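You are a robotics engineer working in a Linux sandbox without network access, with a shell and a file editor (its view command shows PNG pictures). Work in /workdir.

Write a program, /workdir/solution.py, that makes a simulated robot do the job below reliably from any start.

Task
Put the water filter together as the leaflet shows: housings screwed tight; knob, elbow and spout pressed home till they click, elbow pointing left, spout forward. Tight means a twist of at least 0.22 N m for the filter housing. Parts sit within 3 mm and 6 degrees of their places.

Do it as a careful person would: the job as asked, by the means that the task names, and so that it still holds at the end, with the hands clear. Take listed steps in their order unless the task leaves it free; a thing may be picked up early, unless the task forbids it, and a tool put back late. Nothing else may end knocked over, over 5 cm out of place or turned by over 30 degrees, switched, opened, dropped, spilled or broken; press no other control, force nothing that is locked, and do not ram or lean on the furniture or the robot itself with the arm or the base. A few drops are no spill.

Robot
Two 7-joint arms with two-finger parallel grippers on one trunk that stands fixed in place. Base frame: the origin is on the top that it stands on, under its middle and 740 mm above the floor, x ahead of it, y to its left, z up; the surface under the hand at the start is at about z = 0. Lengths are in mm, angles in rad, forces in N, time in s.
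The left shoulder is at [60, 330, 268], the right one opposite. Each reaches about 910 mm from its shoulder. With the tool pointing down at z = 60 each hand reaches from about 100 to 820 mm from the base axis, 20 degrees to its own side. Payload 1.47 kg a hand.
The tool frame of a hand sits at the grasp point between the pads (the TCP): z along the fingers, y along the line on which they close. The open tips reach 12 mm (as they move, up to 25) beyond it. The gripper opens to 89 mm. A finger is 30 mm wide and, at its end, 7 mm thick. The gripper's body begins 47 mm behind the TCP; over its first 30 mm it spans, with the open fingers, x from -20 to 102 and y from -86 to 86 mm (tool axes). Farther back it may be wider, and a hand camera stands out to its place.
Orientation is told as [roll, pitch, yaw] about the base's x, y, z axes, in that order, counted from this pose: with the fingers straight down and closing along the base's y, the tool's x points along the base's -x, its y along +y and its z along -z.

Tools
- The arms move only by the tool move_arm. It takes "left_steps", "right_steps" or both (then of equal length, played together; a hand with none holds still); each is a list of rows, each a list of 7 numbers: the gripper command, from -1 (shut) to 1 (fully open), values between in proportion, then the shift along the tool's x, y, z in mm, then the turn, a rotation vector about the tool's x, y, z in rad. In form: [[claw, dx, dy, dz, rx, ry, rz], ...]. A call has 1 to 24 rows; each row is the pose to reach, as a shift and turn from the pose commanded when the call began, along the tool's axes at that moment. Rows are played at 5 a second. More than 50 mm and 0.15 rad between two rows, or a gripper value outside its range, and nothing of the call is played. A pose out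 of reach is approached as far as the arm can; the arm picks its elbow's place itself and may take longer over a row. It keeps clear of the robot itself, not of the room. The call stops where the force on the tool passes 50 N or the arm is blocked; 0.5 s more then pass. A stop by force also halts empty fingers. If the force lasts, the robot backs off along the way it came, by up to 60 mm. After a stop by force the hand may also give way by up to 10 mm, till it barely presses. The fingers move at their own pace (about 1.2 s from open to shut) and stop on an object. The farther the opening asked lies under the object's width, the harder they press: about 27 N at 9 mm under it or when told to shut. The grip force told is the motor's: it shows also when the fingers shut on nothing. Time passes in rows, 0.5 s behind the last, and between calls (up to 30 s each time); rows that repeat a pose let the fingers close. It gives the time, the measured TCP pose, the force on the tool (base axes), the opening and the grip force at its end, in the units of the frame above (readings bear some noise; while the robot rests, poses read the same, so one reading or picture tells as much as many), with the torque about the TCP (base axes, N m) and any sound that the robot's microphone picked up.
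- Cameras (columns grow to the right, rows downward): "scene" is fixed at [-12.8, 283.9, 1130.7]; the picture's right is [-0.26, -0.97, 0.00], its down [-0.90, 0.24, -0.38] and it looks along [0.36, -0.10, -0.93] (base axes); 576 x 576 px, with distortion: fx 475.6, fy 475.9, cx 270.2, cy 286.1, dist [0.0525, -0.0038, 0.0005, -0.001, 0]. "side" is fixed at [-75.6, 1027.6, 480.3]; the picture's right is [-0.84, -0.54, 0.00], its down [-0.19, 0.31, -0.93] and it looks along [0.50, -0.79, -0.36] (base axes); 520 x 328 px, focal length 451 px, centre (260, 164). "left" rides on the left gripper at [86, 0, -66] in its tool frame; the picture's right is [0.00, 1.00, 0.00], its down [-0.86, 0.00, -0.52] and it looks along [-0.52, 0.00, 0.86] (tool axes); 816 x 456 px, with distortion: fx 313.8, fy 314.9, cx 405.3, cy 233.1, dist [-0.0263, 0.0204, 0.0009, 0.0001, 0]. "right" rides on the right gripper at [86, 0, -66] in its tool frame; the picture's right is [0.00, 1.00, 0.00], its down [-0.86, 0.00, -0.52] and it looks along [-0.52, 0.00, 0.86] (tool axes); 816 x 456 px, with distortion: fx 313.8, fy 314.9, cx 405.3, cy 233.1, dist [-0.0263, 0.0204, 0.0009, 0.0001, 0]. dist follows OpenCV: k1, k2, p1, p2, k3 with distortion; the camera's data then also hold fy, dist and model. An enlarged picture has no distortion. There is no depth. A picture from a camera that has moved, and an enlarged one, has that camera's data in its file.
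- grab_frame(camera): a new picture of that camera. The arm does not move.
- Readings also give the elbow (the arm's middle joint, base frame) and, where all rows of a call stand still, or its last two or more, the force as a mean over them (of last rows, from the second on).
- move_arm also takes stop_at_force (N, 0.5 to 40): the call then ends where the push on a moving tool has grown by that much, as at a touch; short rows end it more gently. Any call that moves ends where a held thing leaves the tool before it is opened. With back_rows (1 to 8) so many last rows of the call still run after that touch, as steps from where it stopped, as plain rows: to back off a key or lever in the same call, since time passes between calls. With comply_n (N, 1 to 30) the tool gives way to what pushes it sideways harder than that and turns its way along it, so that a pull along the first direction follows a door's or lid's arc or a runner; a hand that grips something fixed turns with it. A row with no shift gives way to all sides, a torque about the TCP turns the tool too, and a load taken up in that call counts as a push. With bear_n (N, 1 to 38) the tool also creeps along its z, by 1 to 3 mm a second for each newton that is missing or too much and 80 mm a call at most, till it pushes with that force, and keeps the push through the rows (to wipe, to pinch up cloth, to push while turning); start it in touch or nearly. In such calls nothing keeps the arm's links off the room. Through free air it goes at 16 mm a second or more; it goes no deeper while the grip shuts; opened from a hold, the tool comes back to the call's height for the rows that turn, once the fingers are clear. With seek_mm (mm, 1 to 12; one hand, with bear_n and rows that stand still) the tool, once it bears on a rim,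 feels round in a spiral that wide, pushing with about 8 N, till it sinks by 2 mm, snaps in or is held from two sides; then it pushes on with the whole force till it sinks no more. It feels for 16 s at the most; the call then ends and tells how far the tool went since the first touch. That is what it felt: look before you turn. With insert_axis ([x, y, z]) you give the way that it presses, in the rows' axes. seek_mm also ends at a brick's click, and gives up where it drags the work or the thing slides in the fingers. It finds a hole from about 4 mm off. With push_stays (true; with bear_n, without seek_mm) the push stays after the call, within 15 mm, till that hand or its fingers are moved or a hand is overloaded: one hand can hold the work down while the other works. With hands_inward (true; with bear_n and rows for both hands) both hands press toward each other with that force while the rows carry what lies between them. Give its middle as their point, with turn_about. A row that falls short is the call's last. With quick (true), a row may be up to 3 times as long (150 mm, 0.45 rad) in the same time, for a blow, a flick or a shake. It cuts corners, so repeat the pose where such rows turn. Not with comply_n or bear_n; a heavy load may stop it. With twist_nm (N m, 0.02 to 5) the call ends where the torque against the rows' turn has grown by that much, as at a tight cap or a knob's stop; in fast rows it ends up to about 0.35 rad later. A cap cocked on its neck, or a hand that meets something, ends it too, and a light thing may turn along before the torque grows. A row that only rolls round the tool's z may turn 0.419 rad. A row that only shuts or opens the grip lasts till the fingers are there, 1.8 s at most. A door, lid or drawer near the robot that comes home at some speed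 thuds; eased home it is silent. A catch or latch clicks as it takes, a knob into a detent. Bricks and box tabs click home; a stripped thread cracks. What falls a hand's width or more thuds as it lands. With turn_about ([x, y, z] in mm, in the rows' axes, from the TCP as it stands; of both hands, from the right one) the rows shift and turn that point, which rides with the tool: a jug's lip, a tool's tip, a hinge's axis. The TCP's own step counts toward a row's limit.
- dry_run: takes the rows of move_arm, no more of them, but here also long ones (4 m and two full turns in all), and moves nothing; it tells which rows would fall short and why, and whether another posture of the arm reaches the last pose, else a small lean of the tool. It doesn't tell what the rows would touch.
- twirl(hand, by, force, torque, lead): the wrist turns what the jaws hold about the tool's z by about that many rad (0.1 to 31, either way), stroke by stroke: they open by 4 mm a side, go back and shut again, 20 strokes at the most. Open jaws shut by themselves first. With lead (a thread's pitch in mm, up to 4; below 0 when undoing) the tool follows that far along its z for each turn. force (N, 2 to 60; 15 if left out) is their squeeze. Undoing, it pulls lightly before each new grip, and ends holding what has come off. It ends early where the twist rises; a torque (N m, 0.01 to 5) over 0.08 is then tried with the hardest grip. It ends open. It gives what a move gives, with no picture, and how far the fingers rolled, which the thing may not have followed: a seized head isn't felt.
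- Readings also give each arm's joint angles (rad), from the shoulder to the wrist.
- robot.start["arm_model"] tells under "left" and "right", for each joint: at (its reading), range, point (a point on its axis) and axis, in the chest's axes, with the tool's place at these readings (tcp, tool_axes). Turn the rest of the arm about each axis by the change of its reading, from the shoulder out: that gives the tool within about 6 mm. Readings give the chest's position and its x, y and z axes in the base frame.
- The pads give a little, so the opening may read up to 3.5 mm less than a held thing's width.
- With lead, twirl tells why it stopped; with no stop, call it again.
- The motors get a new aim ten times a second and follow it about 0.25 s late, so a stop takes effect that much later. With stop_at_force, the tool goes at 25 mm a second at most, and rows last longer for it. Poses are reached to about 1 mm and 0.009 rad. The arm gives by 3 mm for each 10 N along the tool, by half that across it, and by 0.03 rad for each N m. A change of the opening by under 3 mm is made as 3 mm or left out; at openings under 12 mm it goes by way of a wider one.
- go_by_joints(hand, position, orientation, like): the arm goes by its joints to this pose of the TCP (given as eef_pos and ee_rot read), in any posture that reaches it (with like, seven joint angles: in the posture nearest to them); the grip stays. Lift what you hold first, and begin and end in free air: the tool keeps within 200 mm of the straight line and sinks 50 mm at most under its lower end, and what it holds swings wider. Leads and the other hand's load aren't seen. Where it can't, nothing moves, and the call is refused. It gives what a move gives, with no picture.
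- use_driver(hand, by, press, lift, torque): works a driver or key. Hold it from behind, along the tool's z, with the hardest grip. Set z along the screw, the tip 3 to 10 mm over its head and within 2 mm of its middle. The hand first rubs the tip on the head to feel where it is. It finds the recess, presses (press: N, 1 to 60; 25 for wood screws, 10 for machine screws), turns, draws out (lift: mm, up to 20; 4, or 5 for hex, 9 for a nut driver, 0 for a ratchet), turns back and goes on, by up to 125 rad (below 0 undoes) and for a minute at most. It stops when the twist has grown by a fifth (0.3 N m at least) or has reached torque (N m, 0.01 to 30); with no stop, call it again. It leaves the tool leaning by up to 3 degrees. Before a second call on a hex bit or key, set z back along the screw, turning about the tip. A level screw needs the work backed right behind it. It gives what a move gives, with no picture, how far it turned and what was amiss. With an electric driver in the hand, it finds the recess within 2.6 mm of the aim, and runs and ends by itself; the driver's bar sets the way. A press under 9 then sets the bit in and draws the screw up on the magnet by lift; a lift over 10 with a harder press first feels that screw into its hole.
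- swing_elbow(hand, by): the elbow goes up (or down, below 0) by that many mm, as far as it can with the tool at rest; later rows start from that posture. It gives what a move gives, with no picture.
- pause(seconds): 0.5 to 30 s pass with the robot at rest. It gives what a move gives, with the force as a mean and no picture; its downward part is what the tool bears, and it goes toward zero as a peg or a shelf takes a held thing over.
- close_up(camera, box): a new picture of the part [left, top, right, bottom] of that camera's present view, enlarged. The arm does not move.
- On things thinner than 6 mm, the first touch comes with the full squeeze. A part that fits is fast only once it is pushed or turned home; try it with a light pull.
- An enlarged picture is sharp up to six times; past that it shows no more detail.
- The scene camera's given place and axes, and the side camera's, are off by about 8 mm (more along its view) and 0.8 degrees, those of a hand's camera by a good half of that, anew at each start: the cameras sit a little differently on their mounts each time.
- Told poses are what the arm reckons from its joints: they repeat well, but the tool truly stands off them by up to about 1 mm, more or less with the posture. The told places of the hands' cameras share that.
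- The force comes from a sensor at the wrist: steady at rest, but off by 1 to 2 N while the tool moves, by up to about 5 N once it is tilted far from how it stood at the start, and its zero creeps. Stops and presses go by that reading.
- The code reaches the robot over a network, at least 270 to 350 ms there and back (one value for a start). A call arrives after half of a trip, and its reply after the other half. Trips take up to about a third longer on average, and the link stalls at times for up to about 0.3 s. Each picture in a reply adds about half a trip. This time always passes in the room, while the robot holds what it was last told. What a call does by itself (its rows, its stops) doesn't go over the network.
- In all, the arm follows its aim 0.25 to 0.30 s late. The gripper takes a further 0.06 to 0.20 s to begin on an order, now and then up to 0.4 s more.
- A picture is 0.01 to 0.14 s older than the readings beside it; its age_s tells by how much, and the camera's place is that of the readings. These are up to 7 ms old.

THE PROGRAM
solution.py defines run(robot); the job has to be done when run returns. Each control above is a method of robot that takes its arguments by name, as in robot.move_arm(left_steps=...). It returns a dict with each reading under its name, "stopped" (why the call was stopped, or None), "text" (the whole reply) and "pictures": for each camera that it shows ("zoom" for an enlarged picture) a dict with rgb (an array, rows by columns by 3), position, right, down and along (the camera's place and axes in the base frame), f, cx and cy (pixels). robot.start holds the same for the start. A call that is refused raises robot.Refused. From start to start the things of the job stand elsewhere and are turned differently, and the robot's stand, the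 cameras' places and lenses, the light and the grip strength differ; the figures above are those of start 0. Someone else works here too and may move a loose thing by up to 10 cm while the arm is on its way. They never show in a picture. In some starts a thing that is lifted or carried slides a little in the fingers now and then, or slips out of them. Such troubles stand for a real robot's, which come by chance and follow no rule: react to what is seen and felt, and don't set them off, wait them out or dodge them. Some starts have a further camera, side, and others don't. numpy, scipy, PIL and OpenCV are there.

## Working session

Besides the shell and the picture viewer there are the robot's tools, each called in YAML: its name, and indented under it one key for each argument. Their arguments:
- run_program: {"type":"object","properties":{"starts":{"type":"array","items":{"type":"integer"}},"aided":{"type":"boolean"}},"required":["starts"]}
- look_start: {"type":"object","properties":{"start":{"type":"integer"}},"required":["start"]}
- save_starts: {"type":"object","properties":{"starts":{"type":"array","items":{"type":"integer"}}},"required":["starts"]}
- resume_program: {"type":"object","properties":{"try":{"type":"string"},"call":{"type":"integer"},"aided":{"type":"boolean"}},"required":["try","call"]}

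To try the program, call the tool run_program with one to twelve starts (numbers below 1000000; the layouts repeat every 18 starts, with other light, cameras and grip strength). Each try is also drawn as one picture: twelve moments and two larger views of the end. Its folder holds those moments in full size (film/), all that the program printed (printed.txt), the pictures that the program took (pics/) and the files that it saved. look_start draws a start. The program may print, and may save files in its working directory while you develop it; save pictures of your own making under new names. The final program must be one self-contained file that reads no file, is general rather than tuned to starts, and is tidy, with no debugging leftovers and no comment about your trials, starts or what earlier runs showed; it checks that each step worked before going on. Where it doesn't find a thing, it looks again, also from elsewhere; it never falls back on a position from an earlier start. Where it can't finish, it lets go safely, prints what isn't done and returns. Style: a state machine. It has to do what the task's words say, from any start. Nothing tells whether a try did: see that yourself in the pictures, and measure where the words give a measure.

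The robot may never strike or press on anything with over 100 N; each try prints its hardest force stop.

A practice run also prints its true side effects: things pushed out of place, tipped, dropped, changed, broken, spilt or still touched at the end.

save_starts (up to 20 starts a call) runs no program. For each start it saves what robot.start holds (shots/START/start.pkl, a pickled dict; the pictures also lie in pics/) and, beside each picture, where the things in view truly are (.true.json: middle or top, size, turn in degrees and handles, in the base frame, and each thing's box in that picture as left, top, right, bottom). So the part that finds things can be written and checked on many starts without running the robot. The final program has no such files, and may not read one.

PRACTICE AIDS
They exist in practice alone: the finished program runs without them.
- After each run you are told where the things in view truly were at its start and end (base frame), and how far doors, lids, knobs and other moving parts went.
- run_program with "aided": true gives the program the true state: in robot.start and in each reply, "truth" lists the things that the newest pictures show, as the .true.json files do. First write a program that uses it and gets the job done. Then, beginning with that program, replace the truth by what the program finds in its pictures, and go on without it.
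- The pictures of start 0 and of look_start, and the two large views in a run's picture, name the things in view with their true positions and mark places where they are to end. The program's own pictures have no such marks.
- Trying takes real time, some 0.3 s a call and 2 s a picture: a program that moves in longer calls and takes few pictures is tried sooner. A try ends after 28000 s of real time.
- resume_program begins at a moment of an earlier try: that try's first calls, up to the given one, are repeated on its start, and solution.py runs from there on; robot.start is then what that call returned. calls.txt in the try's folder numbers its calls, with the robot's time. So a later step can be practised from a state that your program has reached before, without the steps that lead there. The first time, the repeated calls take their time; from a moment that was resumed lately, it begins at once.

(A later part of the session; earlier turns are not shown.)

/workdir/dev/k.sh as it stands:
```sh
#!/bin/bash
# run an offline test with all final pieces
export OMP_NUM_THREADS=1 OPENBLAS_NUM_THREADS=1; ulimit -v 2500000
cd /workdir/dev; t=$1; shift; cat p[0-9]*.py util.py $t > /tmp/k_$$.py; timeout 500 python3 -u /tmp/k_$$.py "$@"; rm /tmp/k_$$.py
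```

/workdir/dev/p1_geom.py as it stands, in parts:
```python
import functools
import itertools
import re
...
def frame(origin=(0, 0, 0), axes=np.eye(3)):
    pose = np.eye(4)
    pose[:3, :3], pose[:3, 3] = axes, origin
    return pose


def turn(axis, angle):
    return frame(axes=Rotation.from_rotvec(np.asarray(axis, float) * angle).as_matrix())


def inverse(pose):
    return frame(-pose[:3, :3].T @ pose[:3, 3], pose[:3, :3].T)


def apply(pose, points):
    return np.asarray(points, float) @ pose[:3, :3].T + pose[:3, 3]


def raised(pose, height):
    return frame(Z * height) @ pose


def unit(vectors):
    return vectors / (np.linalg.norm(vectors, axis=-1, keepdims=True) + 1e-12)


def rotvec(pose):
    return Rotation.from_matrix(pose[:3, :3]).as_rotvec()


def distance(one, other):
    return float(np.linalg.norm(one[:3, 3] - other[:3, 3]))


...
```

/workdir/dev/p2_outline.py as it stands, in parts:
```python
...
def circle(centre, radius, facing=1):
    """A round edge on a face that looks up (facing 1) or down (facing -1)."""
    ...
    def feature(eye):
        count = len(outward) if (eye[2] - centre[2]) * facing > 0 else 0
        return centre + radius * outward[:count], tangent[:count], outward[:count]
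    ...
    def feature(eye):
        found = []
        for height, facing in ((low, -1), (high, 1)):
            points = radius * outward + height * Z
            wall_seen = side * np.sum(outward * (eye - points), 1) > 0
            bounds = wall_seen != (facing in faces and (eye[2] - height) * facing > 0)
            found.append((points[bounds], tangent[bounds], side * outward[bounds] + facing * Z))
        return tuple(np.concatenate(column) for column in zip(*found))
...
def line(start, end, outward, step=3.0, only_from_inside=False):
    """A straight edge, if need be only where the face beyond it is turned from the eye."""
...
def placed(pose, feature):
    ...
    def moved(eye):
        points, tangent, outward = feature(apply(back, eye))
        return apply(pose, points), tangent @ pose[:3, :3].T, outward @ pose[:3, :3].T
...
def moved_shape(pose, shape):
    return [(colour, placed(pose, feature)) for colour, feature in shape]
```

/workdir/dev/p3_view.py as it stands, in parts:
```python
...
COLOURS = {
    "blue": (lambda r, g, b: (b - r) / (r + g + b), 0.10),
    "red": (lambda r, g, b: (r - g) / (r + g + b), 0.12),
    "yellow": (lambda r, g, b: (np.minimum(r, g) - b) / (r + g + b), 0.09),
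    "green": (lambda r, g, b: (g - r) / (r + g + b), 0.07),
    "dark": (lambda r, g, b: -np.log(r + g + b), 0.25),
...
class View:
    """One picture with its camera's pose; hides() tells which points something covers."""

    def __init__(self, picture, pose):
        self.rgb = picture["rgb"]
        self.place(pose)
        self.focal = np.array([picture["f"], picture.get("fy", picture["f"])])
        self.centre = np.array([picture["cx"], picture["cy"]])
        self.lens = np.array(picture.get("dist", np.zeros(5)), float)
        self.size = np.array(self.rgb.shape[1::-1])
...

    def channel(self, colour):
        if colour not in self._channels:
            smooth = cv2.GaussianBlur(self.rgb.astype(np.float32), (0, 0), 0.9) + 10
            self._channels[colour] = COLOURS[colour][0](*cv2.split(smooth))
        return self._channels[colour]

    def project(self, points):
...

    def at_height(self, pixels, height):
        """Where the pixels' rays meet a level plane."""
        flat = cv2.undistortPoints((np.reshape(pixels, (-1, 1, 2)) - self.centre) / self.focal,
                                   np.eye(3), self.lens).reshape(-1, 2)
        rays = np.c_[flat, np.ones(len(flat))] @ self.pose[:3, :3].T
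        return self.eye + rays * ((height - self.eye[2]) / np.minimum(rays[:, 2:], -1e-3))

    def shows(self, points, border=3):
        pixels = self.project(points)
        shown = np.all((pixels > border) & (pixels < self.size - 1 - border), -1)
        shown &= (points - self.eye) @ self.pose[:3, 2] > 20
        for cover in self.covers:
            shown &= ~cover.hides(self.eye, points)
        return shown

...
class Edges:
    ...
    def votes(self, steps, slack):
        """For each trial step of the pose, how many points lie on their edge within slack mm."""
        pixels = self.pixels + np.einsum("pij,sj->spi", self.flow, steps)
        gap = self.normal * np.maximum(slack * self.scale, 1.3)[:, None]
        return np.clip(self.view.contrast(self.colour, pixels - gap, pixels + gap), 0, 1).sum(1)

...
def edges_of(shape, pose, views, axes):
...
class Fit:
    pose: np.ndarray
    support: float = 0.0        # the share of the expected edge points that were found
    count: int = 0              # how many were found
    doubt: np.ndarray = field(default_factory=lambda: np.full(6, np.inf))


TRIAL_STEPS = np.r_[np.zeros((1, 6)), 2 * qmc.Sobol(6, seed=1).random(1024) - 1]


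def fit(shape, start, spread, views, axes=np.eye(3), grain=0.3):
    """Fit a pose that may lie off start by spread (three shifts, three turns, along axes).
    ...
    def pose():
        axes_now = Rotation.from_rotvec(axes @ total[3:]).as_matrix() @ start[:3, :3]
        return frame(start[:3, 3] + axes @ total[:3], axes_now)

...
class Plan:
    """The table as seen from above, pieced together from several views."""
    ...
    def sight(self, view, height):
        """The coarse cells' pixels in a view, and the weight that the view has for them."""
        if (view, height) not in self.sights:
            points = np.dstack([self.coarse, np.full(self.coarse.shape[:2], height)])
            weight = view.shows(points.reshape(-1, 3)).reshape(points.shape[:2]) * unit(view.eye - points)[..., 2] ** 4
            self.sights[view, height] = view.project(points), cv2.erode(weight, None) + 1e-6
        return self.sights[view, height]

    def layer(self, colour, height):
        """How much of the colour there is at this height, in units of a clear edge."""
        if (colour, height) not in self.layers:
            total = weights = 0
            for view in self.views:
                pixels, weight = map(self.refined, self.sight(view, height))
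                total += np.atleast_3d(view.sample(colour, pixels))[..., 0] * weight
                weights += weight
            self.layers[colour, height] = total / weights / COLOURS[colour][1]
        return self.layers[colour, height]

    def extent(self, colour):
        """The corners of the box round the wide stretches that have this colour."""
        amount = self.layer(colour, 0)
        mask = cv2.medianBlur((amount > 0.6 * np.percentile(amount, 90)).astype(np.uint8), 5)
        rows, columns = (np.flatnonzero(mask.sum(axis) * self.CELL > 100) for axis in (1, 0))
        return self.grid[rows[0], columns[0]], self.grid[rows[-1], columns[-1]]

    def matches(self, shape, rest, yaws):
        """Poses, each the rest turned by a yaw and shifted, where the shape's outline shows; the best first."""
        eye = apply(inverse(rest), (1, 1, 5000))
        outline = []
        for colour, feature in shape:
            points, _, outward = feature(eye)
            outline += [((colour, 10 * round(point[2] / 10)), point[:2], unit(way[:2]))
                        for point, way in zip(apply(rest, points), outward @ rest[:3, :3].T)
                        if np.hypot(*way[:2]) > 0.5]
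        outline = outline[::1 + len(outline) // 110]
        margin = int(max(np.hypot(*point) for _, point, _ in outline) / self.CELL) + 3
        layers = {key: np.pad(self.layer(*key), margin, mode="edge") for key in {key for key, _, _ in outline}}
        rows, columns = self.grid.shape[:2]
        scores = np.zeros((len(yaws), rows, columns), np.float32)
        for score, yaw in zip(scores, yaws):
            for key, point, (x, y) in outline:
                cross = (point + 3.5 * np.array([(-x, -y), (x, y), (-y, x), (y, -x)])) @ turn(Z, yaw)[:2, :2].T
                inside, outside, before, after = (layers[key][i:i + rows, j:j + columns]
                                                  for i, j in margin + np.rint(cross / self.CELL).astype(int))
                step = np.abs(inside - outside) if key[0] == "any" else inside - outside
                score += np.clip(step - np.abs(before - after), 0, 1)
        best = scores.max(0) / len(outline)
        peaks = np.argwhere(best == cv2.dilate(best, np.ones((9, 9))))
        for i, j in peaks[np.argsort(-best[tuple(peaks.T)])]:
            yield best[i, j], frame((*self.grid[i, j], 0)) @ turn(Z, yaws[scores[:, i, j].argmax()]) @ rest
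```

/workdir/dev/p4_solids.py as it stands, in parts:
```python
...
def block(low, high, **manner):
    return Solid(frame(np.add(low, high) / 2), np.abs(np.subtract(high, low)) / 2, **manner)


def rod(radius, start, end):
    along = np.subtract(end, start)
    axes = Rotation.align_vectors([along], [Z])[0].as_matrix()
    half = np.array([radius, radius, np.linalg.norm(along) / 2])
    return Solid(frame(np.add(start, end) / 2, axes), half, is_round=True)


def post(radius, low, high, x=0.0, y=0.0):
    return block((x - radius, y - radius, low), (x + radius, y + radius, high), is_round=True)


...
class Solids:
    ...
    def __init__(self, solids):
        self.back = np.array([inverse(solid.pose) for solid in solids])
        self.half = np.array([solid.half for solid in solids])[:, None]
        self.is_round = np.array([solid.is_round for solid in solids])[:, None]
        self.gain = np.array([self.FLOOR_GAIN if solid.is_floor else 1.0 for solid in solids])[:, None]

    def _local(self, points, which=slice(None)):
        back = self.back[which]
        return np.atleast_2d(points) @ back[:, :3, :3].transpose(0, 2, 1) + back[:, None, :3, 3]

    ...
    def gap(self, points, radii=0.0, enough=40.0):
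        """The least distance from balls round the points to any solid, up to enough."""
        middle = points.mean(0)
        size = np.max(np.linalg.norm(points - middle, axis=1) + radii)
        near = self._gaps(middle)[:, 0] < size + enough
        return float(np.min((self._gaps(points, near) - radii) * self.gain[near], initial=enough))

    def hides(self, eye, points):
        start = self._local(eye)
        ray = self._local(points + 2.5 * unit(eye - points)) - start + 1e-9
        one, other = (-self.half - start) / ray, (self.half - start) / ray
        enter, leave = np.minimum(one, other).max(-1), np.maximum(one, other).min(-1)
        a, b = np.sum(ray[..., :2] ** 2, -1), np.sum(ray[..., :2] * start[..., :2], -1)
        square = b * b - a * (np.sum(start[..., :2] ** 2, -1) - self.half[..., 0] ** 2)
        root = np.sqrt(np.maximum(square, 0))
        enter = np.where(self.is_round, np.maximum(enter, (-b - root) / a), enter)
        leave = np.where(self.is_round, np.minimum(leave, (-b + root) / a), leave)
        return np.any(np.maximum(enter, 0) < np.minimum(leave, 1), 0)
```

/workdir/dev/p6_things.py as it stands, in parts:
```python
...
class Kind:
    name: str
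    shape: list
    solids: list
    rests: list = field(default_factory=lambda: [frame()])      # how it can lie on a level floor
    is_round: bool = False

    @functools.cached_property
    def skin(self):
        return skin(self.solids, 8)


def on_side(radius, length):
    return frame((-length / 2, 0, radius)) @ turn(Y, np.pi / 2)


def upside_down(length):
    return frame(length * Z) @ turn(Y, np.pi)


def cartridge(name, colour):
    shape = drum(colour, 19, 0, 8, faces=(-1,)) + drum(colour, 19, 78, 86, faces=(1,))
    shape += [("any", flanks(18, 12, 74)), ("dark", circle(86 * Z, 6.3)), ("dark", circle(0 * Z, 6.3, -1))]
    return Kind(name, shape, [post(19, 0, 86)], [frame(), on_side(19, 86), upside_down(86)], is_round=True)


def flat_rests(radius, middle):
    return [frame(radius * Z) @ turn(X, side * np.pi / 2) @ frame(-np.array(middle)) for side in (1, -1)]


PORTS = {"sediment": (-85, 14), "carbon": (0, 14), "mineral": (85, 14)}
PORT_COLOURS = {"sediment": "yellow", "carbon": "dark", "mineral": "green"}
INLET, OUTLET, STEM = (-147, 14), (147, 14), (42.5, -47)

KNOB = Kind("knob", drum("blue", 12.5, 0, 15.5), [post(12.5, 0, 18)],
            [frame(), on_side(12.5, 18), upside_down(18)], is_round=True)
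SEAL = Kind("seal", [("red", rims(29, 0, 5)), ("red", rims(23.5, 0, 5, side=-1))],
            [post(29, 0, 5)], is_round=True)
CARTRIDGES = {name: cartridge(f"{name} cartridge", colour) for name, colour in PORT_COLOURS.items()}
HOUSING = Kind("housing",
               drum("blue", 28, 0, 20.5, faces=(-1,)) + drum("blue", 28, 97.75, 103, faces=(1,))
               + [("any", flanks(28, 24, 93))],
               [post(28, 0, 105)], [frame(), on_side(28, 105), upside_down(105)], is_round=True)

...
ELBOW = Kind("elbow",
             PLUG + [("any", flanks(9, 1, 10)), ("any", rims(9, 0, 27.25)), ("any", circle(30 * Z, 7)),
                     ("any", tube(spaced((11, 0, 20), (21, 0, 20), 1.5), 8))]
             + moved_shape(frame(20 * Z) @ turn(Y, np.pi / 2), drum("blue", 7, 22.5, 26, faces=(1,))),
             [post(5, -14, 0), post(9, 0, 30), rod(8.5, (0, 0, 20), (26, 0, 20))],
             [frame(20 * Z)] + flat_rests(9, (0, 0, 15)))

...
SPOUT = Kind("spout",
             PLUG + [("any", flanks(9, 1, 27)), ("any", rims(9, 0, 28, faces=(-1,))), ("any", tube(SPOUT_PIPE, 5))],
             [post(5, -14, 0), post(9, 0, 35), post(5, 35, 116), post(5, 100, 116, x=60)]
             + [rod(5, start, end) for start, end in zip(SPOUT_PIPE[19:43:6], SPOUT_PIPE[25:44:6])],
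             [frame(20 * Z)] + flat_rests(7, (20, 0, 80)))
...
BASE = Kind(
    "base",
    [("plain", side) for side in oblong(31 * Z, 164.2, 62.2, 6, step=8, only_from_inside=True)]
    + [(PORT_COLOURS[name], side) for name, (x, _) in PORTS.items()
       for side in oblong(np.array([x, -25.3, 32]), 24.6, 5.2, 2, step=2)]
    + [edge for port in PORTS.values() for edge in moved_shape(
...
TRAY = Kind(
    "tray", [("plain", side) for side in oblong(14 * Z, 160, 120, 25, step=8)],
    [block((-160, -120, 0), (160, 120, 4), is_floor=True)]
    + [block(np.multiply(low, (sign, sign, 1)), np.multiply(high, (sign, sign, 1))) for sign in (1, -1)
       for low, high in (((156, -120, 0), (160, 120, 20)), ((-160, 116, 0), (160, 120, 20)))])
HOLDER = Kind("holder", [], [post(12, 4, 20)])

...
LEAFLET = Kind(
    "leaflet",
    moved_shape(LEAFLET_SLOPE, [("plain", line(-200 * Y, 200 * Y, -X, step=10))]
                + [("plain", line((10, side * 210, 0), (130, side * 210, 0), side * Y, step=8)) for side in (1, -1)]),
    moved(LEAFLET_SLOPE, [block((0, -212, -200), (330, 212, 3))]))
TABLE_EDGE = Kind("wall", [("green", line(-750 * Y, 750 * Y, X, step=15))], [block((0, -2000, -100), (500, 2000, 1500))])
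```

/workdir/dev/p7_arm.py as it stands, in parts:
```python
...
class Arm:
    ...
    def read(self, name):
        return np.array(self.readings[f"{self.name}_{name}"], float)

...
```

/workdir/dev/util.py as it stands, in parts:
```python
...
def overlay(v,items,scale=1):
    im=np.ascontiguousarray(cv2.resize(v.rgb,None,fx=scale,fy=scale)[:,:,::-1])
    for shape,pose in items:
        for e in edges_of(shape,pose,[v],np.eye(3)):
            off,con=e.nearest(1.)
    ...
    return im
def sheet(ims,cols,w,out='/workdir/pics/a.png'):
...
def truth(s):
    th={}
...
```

```bash
cd /workdir; python3 - <<'E'
import re
p='dev/p1_geom.py'; s=open(p).read()
s=s.replace("import functools\n","import copy\nimport enum\nimport functools\n")
s=s.replace('''def unit(vectors):''','''def backed(tool, way):
    return tool @ frame(-way * Z)


def levelled(pose):
    return frame(pose[:3, 3] * (1, 1, 0)) @ turn(Z, np.arctan2(pose[1, 0], pose[0, 0]))


def all_round(count):
    return np.arange(count) * 2 * np.pi / count


def unit(vectors):''')
open(p,'w').write(s)

p='dev/p3_view.py'; s=open(p).read()
s=s.replace('"green": (lambda r, g, b: (g - r) / (r + g + b), 0.07)','"green": (lambda r, g, b: (g - np.maximum(r, b)) / (r + g + b), 0.06)')
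s=s.replace('''    def channel(self, colour):''','''    def behind(self, solids):
        """The same view, with what these solids hide left out."""
        view = copy.copy(self)
        view.covers = [*self.covers, Solids(solids)]
        return view

    def channel(self, colour):''')
s=s.replace("cv2.erode(weight, None) + 1e-6","weight")
s=s.replace('''"""How much of the colour there is at this height, in units of a clear edge."""''','''"""How much of the colour there is at this height, in units of a clear edge; nan where unseen."""''')
s=s.replace("total / weights / COLOURS[colour][1]","total / np.where(weights > 0.01, weights, np.nan) / COLOURS[colour][1]")
s=s.replace("np.percentile(amount, 90)","np.nanpercentile(amount, 90)")
s=s.replace("score += np.clip(step - np.abs(before - after), 0, 1)","score += np.minimum(np.fmax(step - np.abs(before - after), 0), 1)")
s=s.replace('''            points, _, outward = feature(eye)
            outline += [((colour, 10 * round(point[2] / 10)), point[:2], unit(way[:2]))
                        for point, way in zip(apply(rest, points), outward @ rest[:3, :3].T)
                        if np.hypot(*way[:2]) > 0.5]''','''            outline += [((colour, 10 * round(point[2] / 10)), point[:2], unit(way[:2]))
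                        for point, tangent, way in zip(*placed(rest, feature)(5000 * Z + 1))
                        if np.hypot(*way[:2]) > 0.5 and abs(tangent[2]) < 0.9]''')
s=s.replace("        eye = apply(inverse(rest), (1, 1, 5000))\n","")
s=s.replace("yield best[i, j], frame(","yield frame(")
s=s.replace('''"""One picture with its camera's pose; hides() tells which points something covers."""''','''"""One picture with its camera's pose and the solids that cover parts of it."""''')
i=s.index("    def at_height("); j=s.index("    def shows(")
s=s[:i]+s[j:]
open(p,'w').write(s)

p='dev/p6_things.py'; s=open(p).read()
s=s.replace('''    @functools.cached_property
    def skin(self):
        return skin(self.solids, 8)
''','''    @functools.cached_property
    def skin(self):
        return skin(self.solids, 8)

    @functools.cached_property
    def middle(self):
        return (self.skin.min(0) + self.skin.max(0)) / 2


@dataclass(eq=False)
class Thing:
    kind: Kind
    pose: np.ndarray

    @property
    def solids(self):
        return moved(self.pose, self.kind.solids)

    @property
    def skin(self):
        return apply(self.pose, self.kind.skin)

    @property
    def middle(self):
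        return apply(self.pose, self.kind.middle)
''')
s=s.replace("[frame(), on_side(19, 86), upside_down(86)]","[frame(), on_side(19, 86)]").replace("[frame(), on_side(28, 105), upside_down(105)]","[frame(), on_side(28, 105)]")
s=s.replace("[frame(), on_side(12.5, 18), upside_down(18)]","[frame(), on_side(12.5, 18)]")
s=s.replace('''def upside_down(length):
    return frame(length * Z) @ turn(Y, np.pi)


''','')
s=s.replace("[post(29, 0, 5)], is_round=True)","[post(29, 0, 5)], [frame(4 * Z)], is_round=True)")
s=s.replace("[frame(20 * Z)] + flat_rests","flat_rests")
i=s.index("TABLE_EDGE =")
s=s[:i]+'WALL = Kind("wall", [], [block((0, -2000, -100), (500, 2000, 1500))])\n'
s=s.replace('''HOLDER = Kind("holder", [], [post(12, 4, 20)])''','''HOLDER = Kind("holder", [], [post(12, -16, 0)])
HOLDERS = {ELBOW: frame((0, -48, 20)) @ turn(Z, -np.pi / 2), SPOUT: frame((100, -48, 20)) @ turn(Z, -np.pi / 2)}''')
open(p,'w').write(s)
E
cat > dev/p6b_room.py <<'E'


# --------------------------------------------------------------------------------------
# The room: what stands where
# --------------------------------------------------------------------------------------

TABLE_TOP = block((-300, -2000, -100), (1200, 2000, 0), is_floor=True)
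MAST = [post(62, 0, 170), rod(30, (-20, 0, 100), (-200, 0, 600))]
UNSEEN_ROOM = [block((600, -2000, 0), (900, 2000, 1500)), block((-200, -2000, 0), (900, 2000, 190)),
               block((480, -2000, 0), (900, 2000, 270))]       # kept clear of until the room is seen


class Room:
    def __init__(self, fixtures):
        self.fixtures = [TABLE_TOP, *MAST, *fixtures]
        self.table = None
        self.assembly = BASE
        self.things = []

    def all(self, kind):
        return [thing for thing in self.things if thing.kind is kind]

    @property
    def base(self):
        return next(iter(self.all(self.assembly)), None)

    def solids(self, without=None):
        if self.table is None:
            return self.fixtures + UNSEEN_ROOM
        return self.fixtures + [solid for thing in self.things if thing is not without for solid in thing.solids]

    def covers(self, without=None):
        return [solid for solid in self.solids(without) if not solid.is_floor or solid.half[2] > 10][1:]

    def floor_height(self, point):
        """The height of the table, tray or plate under a point."""
        return max(solid.pose[2, 3] + solid.half[2] for solid in self.solids() if solid.is_floor
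                   and np.all(np.abs(apply(inverse(solid.pose), point)[:2]) < solid.half[:2]))

    def is_vacant(self, kind, pose):
        return Solids(self.solids()).gap(Thing(kind, raised(pose, 3)).middle[None]) > 0

    def seeds(self, kind, views, level, count):
        """The likeliest poses for a kind of thing that lies on a floor of about this height."""
        plan = Plan(views, self.table[0] - 10, self.table[1] + 10)
        size = np.linalg.norm(np.ptp(kind.skin, axis=0))
        for rest in kind.rests:
            yaws = all_round(1 if kind.is_round and rest[2, 2] > 0.9 else int(np.clip(size / 3, 24, 120)))
            poses = plan.matches(kind.shape, raised(rest, level), yaws)
            poses = (raised(pose, self.floor_height(pose[:3, 3]) - level) for pose in poses)
            yield from itertools.islice((pose for pose in poses if self.is_vacant(kind, pose)), count)

    def find(self, kind, wanted, views):
        """Add so many things of a kind, as far as the views show them."""
        views = [view.behind(self.covers()) for view in views]
        in_holders = [tray.pose @ turn(Z, yaw) @ HOLDERS[kind]
                      for tray in self.all(TRAY) for yaw in (0, np.pi) if kind in HOLDERS]
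        is_part = kind not in (LEAFLET, self.assembly, TRAY)
        spread = (8, 8, 6, 0.04, 0.04, 0.15) if is_part else (6, 6, 1, 0.003, 0.003, 0.04)
        for seeds in (in_holders, self.seeds(kind, views, 3, wanted + 4), self.seeds(kind, views, 32, 12)):
            fits = [fit(kind.shape, seed, spread, views, grain=0.9) for seed in seeds]
            for found in sorted(fits, key=lambda found: -found.merit):
                if found.merit > 0.36 and self.is_vacant(kind, found.pose):
                    self.things.append(Thing(kind, found.pose))
                    if seeds is in_holders:
                        self.things.append(Thing(HOLDER, found.pose))
                    if len(self.all(kind)) == wanted:
                        return

    def survey(self, views, parts):
        """Find the table, what stands on it, and these kinds of part, each as often as it is listed."""
        self.things = []
        self.table = Plan([view.behind(self.fixtures[1:]) for view in views], (-150, -950), (900, 950)).extent("green")
        self.things.append(Thing(WALL, frame(self.table[1][0] * X)))
        for kind, wanted in ((LEAFLET, 1), (self.assembly, 1), (TRAY, 2)):
            self.find(kind, wanted, views)
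        for kind in (HOUSING, CARTRIDGES["sediment"], CARTRIDGES["mineral"], CARTRIDGES["carbon"], SEAL, KNOB, SPOUT, ELBOW):
            if kind in parts:
                self.find(kind, parts.count(kind), views)
E
python3 - <<'E'
p='/workdir/dev/p3_view.py'; s=open(p).read()
s=s.replace('''np.full(6, np.inf))
''','''np.full(6, np.inf))

    @property
    def merit(self):
        """The support, discounted where little of the shape was in view."""
        return self.support * self.count / (self.count + 15)
''')
open(p,'w').write(s)
E
sed -i 's/cat p\[0-9\]\*.py/cat $(LC_ALL=C ls p[0-9]*.py)/' dev/k.sh; git -C /workdir status >/dev/null 2>&1; mv dev/p6b_room.py dev/p7_room.py; mv dev/p7_arm.py dev/p8_arm.py
cat > dev/t9.py <<'E'
PARTS=[KNOB]+3*[SEAL]+list(CARTRIDGES.values())+3*[HOUSING]+[ELBOW,SPOUT]
_fit=fit; LOG=[]
def fit(shape,*a,**k):
    r=_fit(shape,*a,**k); LOG.append((shape,r)); return r
for s in map(int,sys.argv[1:]):
    V=survey(s); T=truth(s); t0=time.time(); LOG.clear()
    R=Room([post(70,0,330,60,y) for y in (330,-330)]); R.survey(V,PARTS); print('==',s,*R.table,'%.0fs'%(time.time()-t0),end=' ')
    for k in [LEAFLET,BASE,TRAY]+list(dict.fromkeys(PARTS)):
        out=[]
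        for t in R.all(k):
            c=t.middle if k is not LEAFLET else apply(t.pose,(96,0,133))
            d=min([np.linalg.norm(c-q['centre']) for q in T if q['name'].endswith(k.name)]+[999])
            out.append('%.2f@%d'%([r.merit for sh,r in LOG if r.pose is t.pose][0],d)+('L' if t.pose[2,2]<.5 else ''))
        rest=[r.merit for sh,r in LOG if sh is k.shape and not any(r.pose is t.pose for t in R.things)]
        print(k.name[:4],*out,'(%.2f)'%max(rest+[0]),end='; ')
    print()
    tr=[t for t in R.all(TRAY)]
    for k in (ELBOW,SPOUT):
        for t in R.all(k):
            q=min(tr,key=lambda q:distance(q.pose,t.pose)); print('      ',k.name,(inverse(q.pose)@t.pose)[:3,3],np.degrees(rotvec(inverse(q.pose)@t.pose)),end='')
    print()
E
(dev/k.sh t9.py 0 1 2 3 5 6 7 8 > /tmp/a.txt 2>&1 &  dev/k.sh t9.py 9 10 11 13 15 16 17 > /tmp/b.txt 2>&1; wait); cat /tmp/a.txt /tmp/b.txt
```

```text
== 0 [ -72. -443.] [741. 769.] 34s leaf 0.51@999 (0.43); base 0.65@1 (0.28); tray 0.60@4 0.49@1 (0.36); knob 0.54@2 (0.47); seal 0.76@3 0.76@2 0.71@2 (0.13); sedi 0.61@2 (0.27); carb 0.56@1 (0.33); mine 0.67@4 (0.32); hous 0.50@0 0.49@1L 0.47@0 (0.46); elbo 0.53@1 (0.37); spou 0.62@2 (0.42); 
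       elbow [ 1.11 40.87 19.38] [ 0.44 -0.22 92.06]       spout [-99.66  43.44  18.4 ] [ 0.11  0.61 90.8 ]
== 1 [-150. -791.] [639. 421.] 48s leaf 0.61@771 (0.60); base 0.75@1 (0.38); tray 0.64@4 0.38@38 (0.35); knob (0.32); seal 0.76@1 0.74@1 0.65@2 (0.16); sedi 0.70@1 (0.28); carb (0.39); mine 0.59@2 (0.26); hous (0.25); elbo 0.38@793 (0.36); spou 0.37@862 (0.28); 
       elbow [  9.61 -48.77  24.46] [  0.15   0.06 -91.26]       spout [ 55.04 -42.56  17.91] [  0.4   -0.61 -90.24]
== 2 [ -69. -791.] [741. 421.] 32s leaf 0.59@999 (0.51); base 0.80@1 (0.39); tray 0.65@3 0.64@2 (0.32); knob 0.60@2 (0.51); seal 0.85@1 0.83@1 0.81@1 (0.14); sedi 0.59@0 (0.30); carb 0.57@1 (0.25); mine 0.73@1 (0.32); hous 0.69@3L 0.56@0 0.47@1 (0.47); elbo 0.56@1 (0.53); spou 0.67@1 (0.42); 
       elbow [ -1.46 -41.05  19.12] [ -0.4    0.04 -87.91]       spout [ 99.82 -42.7   20.94] [  0.28  -0.35 -90.03]
== 3 [ -69. -590.] [738. 622.] 31s leaf 0.52@999 (0.51); base 0.65@1 (0.32); tray 0.57@4 0.49@4 (0.27); knob 0.70@3 (0.53); seal 0.75@3 0.73@3 0.71@2 (0.14); sedi 0.62@0 (0.28); carb 0.65@2 (0.31); mine 0.66@3 (0.25); hous 0.58@1 0.50@1L 0.50@1 (0.19); elbo 0.59@1 (0.40); spou 0.69@0 (0.45); 
       elbow [ -1.4  -42.56  19.2 ] [ -0.19  -0.41 -88.59]       spout [ 98.55 -44.46  21.39] [  0.64   1.14 -91.32]
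== 5 [ -69. -794.] [744. 421.] 31s leaf 0.61@6 (0.38); base 0.61@1 (0.31); tray 0.73@3 0.72@616 (0.38); knob 0.48@2 (0.43); seal 0.85@1 0.84@1 0.77@1 (0.15); sedi 0.61@1 (0.29); carb 0.60@1 (0.30); mine 0.69@0 (0.28); hous 0.55@3L 0.52@3 0.42@2 (0.18); elbo 0.36@718 (0.53); spou 0.69@3 (0.34); 
       elbow [-9.35 44.54 20.58] [-0.41 -0.18 91.8 ]       spout [-99.53  44.54  19.03] [ 0.3   0.94 90.67]
== 6 [ -69. -791.] [738. 421.] 36s leaf (0.32); base 0.72@1 (0.32); tray 0.68@3 0.37@5 (0.31); knob 0.68@3 (0.51); seal 0.88@1 0.86@2 0.85@1 (0.15); sedi 0.61@2 (0.29); carb 0.65@2 (0.32); mine 0.74@2 (0.32); hous 0.64@3 0.64@3L 0.51@0 (0.27); elbo 0.57@2 (0.41); spou 0.61@2 (0.38); 
       elbow [ -0.87 -44.98  18.  ] [  0.04  -0.63 -88.9 ]       spout [100.35 -45.54  21.64] [  1.35  -0.26 -89.96]
== 7 [ -69. -491.] [741. 721.] 32s leaf 0.62@5 (0.49); base 0.67@1 (0.35); tray 0.55@4 0.54@2 (0.32); knob 0.62@2 (0.56); seal 0.82@2 0.77@3 0.77@2 (0.12); sedi 0.62@2 (0.26); carb 0.54@1 (0.32); mine 0.62@1 (0.26); hous 0.60@1 0.55@2 0.54@1L (0.32); elbo 0.60@1 (0.37); spou 0.62@3 (0.41); 
       elbow [ 0.96 37.95 19.61] [ 0.17 -0.09 89.39]       spout [-100.79   41.77   17.48] [ 0.09  0.77 90.06]
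== 8 [ -69. -593.] [741. 622.] 31s leaf 0.56@4 (0.49); base 0.71@1 (0.36); tray 0.57@4 0.44@4 (0.27); knob 0.83@0 (0.62); seal 0.83@3 0.82@4 0.82@3 (0.13); sedi 0.62@2 (0.29); carb 0.68@3 (0.32); mine 0.73@3 (0.26); hous 0.58@1 0.56@1 0.55@2 (0.24); elbo 0.53@0 (0.33); spou 0.65@3 (0.38); 
       elbow [ 1.48 43.73 20.67] [ 0.29 -0.18 92.15]       spout [-100.74   43.64   21.3 ] [ 0.39  1.13 90.46]
== 9 [ -69. -491.] [741. 721.] 34s leaf 0.67@5 (0.58); base 0.76@1 (0.39); tray 0.62@5 0.55@2 (0.31); knob 0.81@1 (0.54); seal 0.80@3 0.77@2 0.76@2 (0.12); sedi 0.66@1 (0.27); carb 0.58@2 (0.30); mine 0.67@2 (0.32); hous 0.54@1 0.50@0 0.50@1 (0.50); elbo 0.60@1 (0.42); spou 0.66@2 (0.44); 
       elbow [ -0.68 -40.83  20.  ] [ -0.15   0.24 -89.92]       spout [ 99.52 -43.46  18.44] [  0.96   0.65 -90.34]
== 10 [-150. -791.] [639. 421.] 38s leaf 0.64@3 (0.49); base 0.78@1 (0.37); tray 0.75@3 0.64@624 (0.27); knob (0.34); seal 0.86@1 0.77@1 (0.15); sedi 0.71@1 (0.32); carb 0.41@225L (0.25); mine 0.66@1 (0.31); hous 0.66@1 0.63@1 0.58@3L (0.22); elbo 0.52@3 (0.40); spou 0.66@1 (0.40); 
       elbow [ -1.66 -42.94  17.18] [  0.26  -0.15 -89.86]       spout [ 99.26 -45.07  19.25] [  0.23  -0.26 -90.28]
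== 11 [-150. -794.] [639. 421.] 34s leaf 0.57@0 (0.56); base 0.73@1 (0.41); tray 0.69@608 0.44@4 (0.30); knob 0.68@1 (0.60); seal 0.88@2 0.83@3 (0.16); sedi 0.65@2 (0.30); carb 0.42@264L (0.30); mine 0.67@3 (0.30); hous 0.57@2 0.51@3 0.40@3L (0.21); elbo 0.46@3 (0.53); spou 0.56@3 (0.37); 
       elbow [ -1.83 -41.62  19.39] [  0.04  -0.09 -89.87]       spout [ 99.   -44.5   18.69] [  0.07  -0.18 -90.93]
== 13 [ -69. -794.] [741. 421.] 31s leaf 0.54@2 (0.03); base 0.76@1 (0.36); tray 0.75@3 0.62@1 (0.41); knob 0.63@1 (0.51); seal 0.84@1 0.84@0 0.79@1 (0.15); sedi 0.62@1 (0.33); carb 0.59@0 (0.33); mine 0.70@1 (0.33); hous 0.65@3 0.64@1L 0.63@4 (0.59); elbo 0.50@2 (0.46); spou 0.70@2 (0.28); 
       elbow [ 1.3  41.92 18.03] [ 0.07  0.03 91.78]       spout [-100.97   43.56   19.37] [ 0.2   1.25 90.1 ]
== 15 [ -66. -791.] [741. 421.] 31s leaf 0.59@999 (0.50); base 0.71@0 (0.35); tray 0.73@594 0.52@4 (0.45); knob 0.55@4L (0.47); seal 0.86@2 0.85@1 0.79@2 (0.14); sedi 0.56@0 (0.33); carb 0.70@1 (0.32); mine 0.71@2 (0.29); hous 0.55@2 0.54@1 0.51@1L (0.22); elbo 0.45@0 (0.37); spou 0.76@1 (0.29); 
       elbow [-0.2  41.39 20.07] [ 0.13 -0.09 88.4 ]       spout [-100.03   43.41   19.19] [-0.45  1.02 89.78]
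== 16 [ -69. -491.] [741. 721.] 31s leaf 0.68@999 (0.59); base 0.83@2 (0.43); tray 0.63@3 0.63@3 (0.33); knob 0.73@1 (0.63); seal 0.77@1 0.71@1 0.67@2 (0.14); sedi 0.67@1 (0.29); carb 0.61@1 (0.30); mine 0.69@2 (0.33); hous 0.57@1 0.57@2 0.55@2L (0.25); elbo 0.58@1 (0.38); spou 0.66@3 (0.41); 
       elbow [ -0.7  -41.1   19.78] [ -0.09  -0.35 -89.6 ]       spout [100.38 -46.17  17.9 ] [  0.51  -0.28 -90.19]
== 17 [ -72. -491.] [741. 721.] 33s leaf 0.68@6 (0.62); base 0.74@1 (0.38); tray 0.61@4 0.57@1 (0.34); knob 0.81@1 (0.60); seal 0.77@2 0.76@2 0.71@3 (0.13); sedi 0.62@1 (0.28); carb 0.66@1 (0.30); mine 0.71@2 (0.32); hous 0.55@1 0.50@1 0.50@3L (0.33); elbo 0.60@3 (0.36); spou 0.69@3 (0.48); 
       elbow [  2.97 -41.99  21.98] [  0.49  -0.39 -96.18]       spout [100.69 -47.56  17.87] [  0.23  -0.74 -90.24]
```

```bash
cd /workdir; cat > dev/t8.py <<'E'
import cProfile,pstats
PARTS=[KNOB]+3*[SEAL]+list(CARTRIDGES.values())+3*[HOUSING]+[ELBOW,SPOUT]
s=int(sys.argv[1]); V=survey(s)
R=Room([post(70,0,330,60,y) for y in (330,-330)]); pr=cProfile.Profile(); pr.enable(); R.survey(V,PARTS); pr.disable(); pstats.Stats(pr).sort_stats('cumtime').print_stats(18)
for t in R.things: print(t.kind.name,t.pose[:3,3],np.degrees(rotvec(t.pose)))
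sheet([overlay(v,[(t.kind.shape,t.pose) for t in R.things if t.kind.shape]) for v in V[1:4]+V[5:6]],2,816)
E
dev/k.sh t8.py 10 | cut -c1-150
```

```text
         9518872 function calls (9518855 primitive calls) in 38.314 seconds

   Ordered by: cumulative time
   List reduced from 298 to 18 due to restriction <18>

   ncalls  tottime  percall  cumtime  percall filename:lineno(function)
        1    0.000    0.000   38.321   38.321 /tmp/k_3548.py:760(survey)
       11    0.004    0.000   37.913    3.447 /tmp/k_3548.py:743(find)
      124    0.001    0.000   23.377    0.189 /tmp/k_3548.py:733(seeds)
      130    0.000    0.000   23.367    0.180 /tmp/k_3548.py:741(<genexpr>)
      163    0.000    0.000   23.308    0.143 /tmp/k_3548.py:740(<genexpr>)
      163    7.127    0.044   23.279    0.143 /tmp/k_3548.py:412(matches)
    11664    0.357    0.000   20.256    0.002 /tmp/k_3548.py:233(shows)
    23328    5.933    0.000   19.347    0.001 /tmp/k_3548.py:508(hides)
       51    0.033    0.001   15.903    0.312 /tmp/k_3548.py:394(layer)
      392    0.042    0.000   15.497    0.040 /tmp/k_3548.py:386(sight)
      121    0.098    0.001   14.504    0.120 /tmp/k_3548.py:327(fit)
   303011   12.919    0.000   12.919    0.000 {method 'reduce' of 'numpy.ufunc' objects}
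      820    0.144    0.000   10.254    0.013 /tmp/k_3548.py:294(edges_of)
    28812    0.014    0.000    5.066    0.000 {method 'max' of 'numpy.ndarray' objects}
    23340    0.011    0.000    4.115    0.000 {method 'min' of 'numpy.ndarray' objects}
     5267    0.020    0.000    3.628    0.001 {built-in method builtins.sum}


wall [639.   0.   0.] [0. 0. 0.]
leaflet [446.14 156.56   0.02] [-0.   -0.   -0.33]
base [ 338.96 -269.33    0.38] [-0.04 -0.   38.36]
tray [259.04  44.3   -0.65] [ 0.02  0.01 -5.32]
tray [ 251.59 -580.59   -0.31] [ 0.01 -0.   -3.93]
housing [ 354.65 -533.92    2.97] [-0.01 -0.36 -0.  ]
housing [ 254.24 -526.83    3.27] [-0.35 -0.1  -0.  ]
housing [ 113.64 -493.62   29.6 ] [ 14.4   89.51 -14.31]
sediment cartridge [352.97 -20.17   5.24] [-0.44 -0.36 -0.  ]
mineral cartridge [253.66 -10.67   2.66] [-0.3  -0.47 -0.  ]
carbon cartridge [344.47  94.51  15.76] [ 3.64 89.86 -3.65]
seal [263.43  98.91  12.38] [ 0.34 -0.67 -0.  ]
seal [163.65 107.9   11.72] [ 0.36 -1.04 -0.01]
spout [ 347.52 -632.37   18.93] [  0.23  -0.26 -94.21]
holder [ 347.52 -632.37   18.93] [  0.23  -0.26 -94.21]
elbow [ 246.99 -623.31   16.86] [  0.27  -0.16 -93.79]
holder [ 246.99 -623.31   16.86] [  0.27  -0.16 -93.79]
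```

View /workdir/pics/a.png

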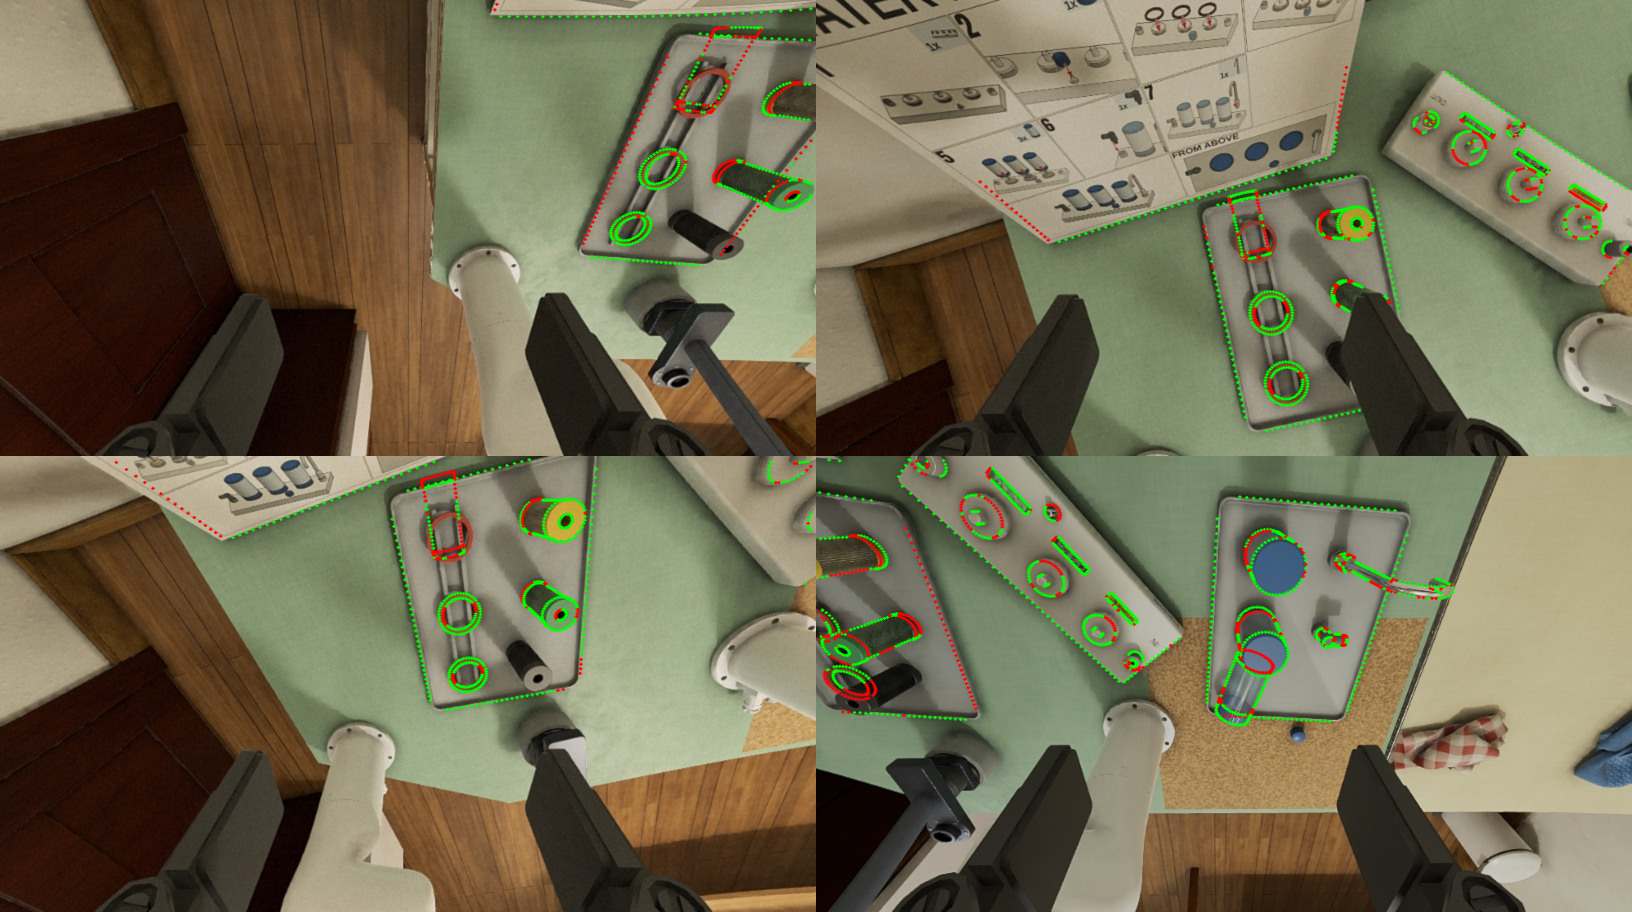

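```bash
cd /workdir; python3 - <<'E'
p='dev/p4_solids.py'; s=open(p).read()
i=s.index("    def hides(")
s=s[:i]+'''    def hides(self, eye, points):
        """Which of the points have a solid between them and the eye."""
        rays = points + 2.5 * unit(eye - points) - eye
        to_middle = self.middle - eye
        reach = np.sqrt(np.maximum(np.sum(to_middle ** 2, 1) - self.size ** 2, 0))
        ray_index, index = np.nonzero((unit(rays) @ to_middle.T > reach) | (reach == 0))
        start, half = self._local(eye)[index, 0].T, self.half[index, 0].T
        ray = np.einsum("nij,nj->in", self.back[index, :3, :3], rays[ray_index]) + 1e-9
        one, other = (-half - start) / ray, (half - start) / ray
        enter, leave = np.minimum(one, other).max(0), np.maximum(one, other).min(0)
        a, b = ray[0] ** 2 + ray[1] ** 2, ray[0] * start[0] + ray[1] * start[1]
        root = np.sqrt(np.maximum(b * b - a * (start[0] ** 2 + start[1] ** 2 - half[0] ** 2), 0))
        enter = np.where(self.is_round[index, 0], np.maximum(enter, (-b - root) / a), enter)
        leave = np.where(self.is_round[index, 0], np.minimum(leave, (-b + root) / a), leave)
        return np.bincount(ray_index[np.maximum(enter, 0) < np.minimum(leave, 1)], minlength=len(points)) > 0
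'''
s=s.replace('''        self.half = np.array([solid.half for solid in solids])[:, None]
''','''        self.middle = np.array([solid.pose[:3, 3] for solid in solids])
        self.half = np.array([solid.half for solid in solids])[:, None]
        self.size = np.linalg.norm(self.half[:, 0], axis=1)
''')
open(p,'w').write(s)
p='dev/p3_view.py'; s=open(p).read()
s=s.replace("            shown &= ~cover.hides(self.eye, points)","            shown[shown] = ~cover.hides(self.eye, points[shown])")
s=s.replace('''TRIAL_STEPS =''','''def likeness(shape, pose, views, slack):
    """A quick measure, from 0 to 1, of how well the views show a shape within slack mm of a pose."""
    edges = edges_of(shape, pose, views, np.eye(3))
    return sum(e.votes(np.zeros((1, 6)), slack)[0] for e in edges) / (15 + sum(len(e.pixels) for e in edges))


TRIAL_STEPS =''')
open(p,'w').write(s)
p='dev/p7_room.py'; s=open(p).read()
s=s.replace('''            yield from itertools.islice((pose for pose in poses if self.is_vacant(kind, pose)), count)''','''            poses = itertools.islice((pose for pose in poses if self.is_vacant(kind, pose)), 8 * count)
            yield from sorted(poses, key=lambda pose: -likeness(kind.shape, pose, views, 3.0))[:count]''')
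s=s.replace("wanted + 4), self","wanted + 3), self")
s=s.replace('''for kind in (HOUSING, CARTRIDGES["sediment"], CARTRIDGES["mineral"], CARTRIDGES["carbon"], SEAL, KNOB, SPOUT, ELBOW):''','''for kind in (SEAL, HOUSING, CARTRIDGES["sediment"], CARTRIDGES["mineral"], KNOB, CARTRIDGES["carbon"], SPOUT, ELBOW):''')
open(p,'w').write(s)
p='dev/p6_things.py'; s=open(p).read()
s=s.replace("frame((0, -48, 20))","frame((0, -42, 20))").replace("frame((100, -48, 20))","frame((100, -44, 20))")
open(p,'w').write(s)
E
cat > dev/t8.py <<'E'
ims=[];J=[]
for s in (9,10,7,13):
    V=survey(s); q=[t for t in truth(s) if 'leaflet' in t['name']][0]
    p=frame(np.array(q['centre'])*(1,1,0))@turn(Z,np.radians(q['yaw']+90))@frame(-96.5*X); J.append((V,p))
for sl in (.9,.95,1.0,1.05,1.1,1.15,1.2,1.25):
  for w in (210,):
    sh=moved_shape(turn(Y,-sl),[("plain",line(-200*Y,200*Y,-X,step=10))]+[("plain",line((10,side*w,0),(130,side*w,0),side*Y,step=8)) for side in (1,-1)])
    print(sl,w,[round(float(fit(sh,p,(6,6,1,.003,.003,.04),V,grain=.9).support),2) for V,p in J])
V,p=J[1]
for v in V[:1]+V[2:3]+V[4:5]+V[6:7]:
    im=v.rgb[:,:,::-1].copy()
    for q in v.project(Thing(LEAFLET,p).skin): cv2.circle(im,(int(q[0]),int(q[1])),0,(0,0,255),-1)
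    ims.append(im)
sheet(ims,2,816)
E
dev/k.sh t8.py
```

```text
0.9 210 [0.68, 0.68, 0.63, 0.57]
0.95 210 [0.72, 0.68, 0.65, 0.58]
1.0 210 [0.78, 0.71, 0.71, 0.61]
1.05 210 [0.78, 0.74, 0.71, 0.63]
1.1 210 [0.8, 0.8, 0.74, 0.65]
1.15 210 [0.75, 0.73, 0.71, 0.64]
1.2 210 [0.74, 0.71, 0.7, 0.62]
1.25 210 [0.71, 0.7, 0.67, 0.6]
```

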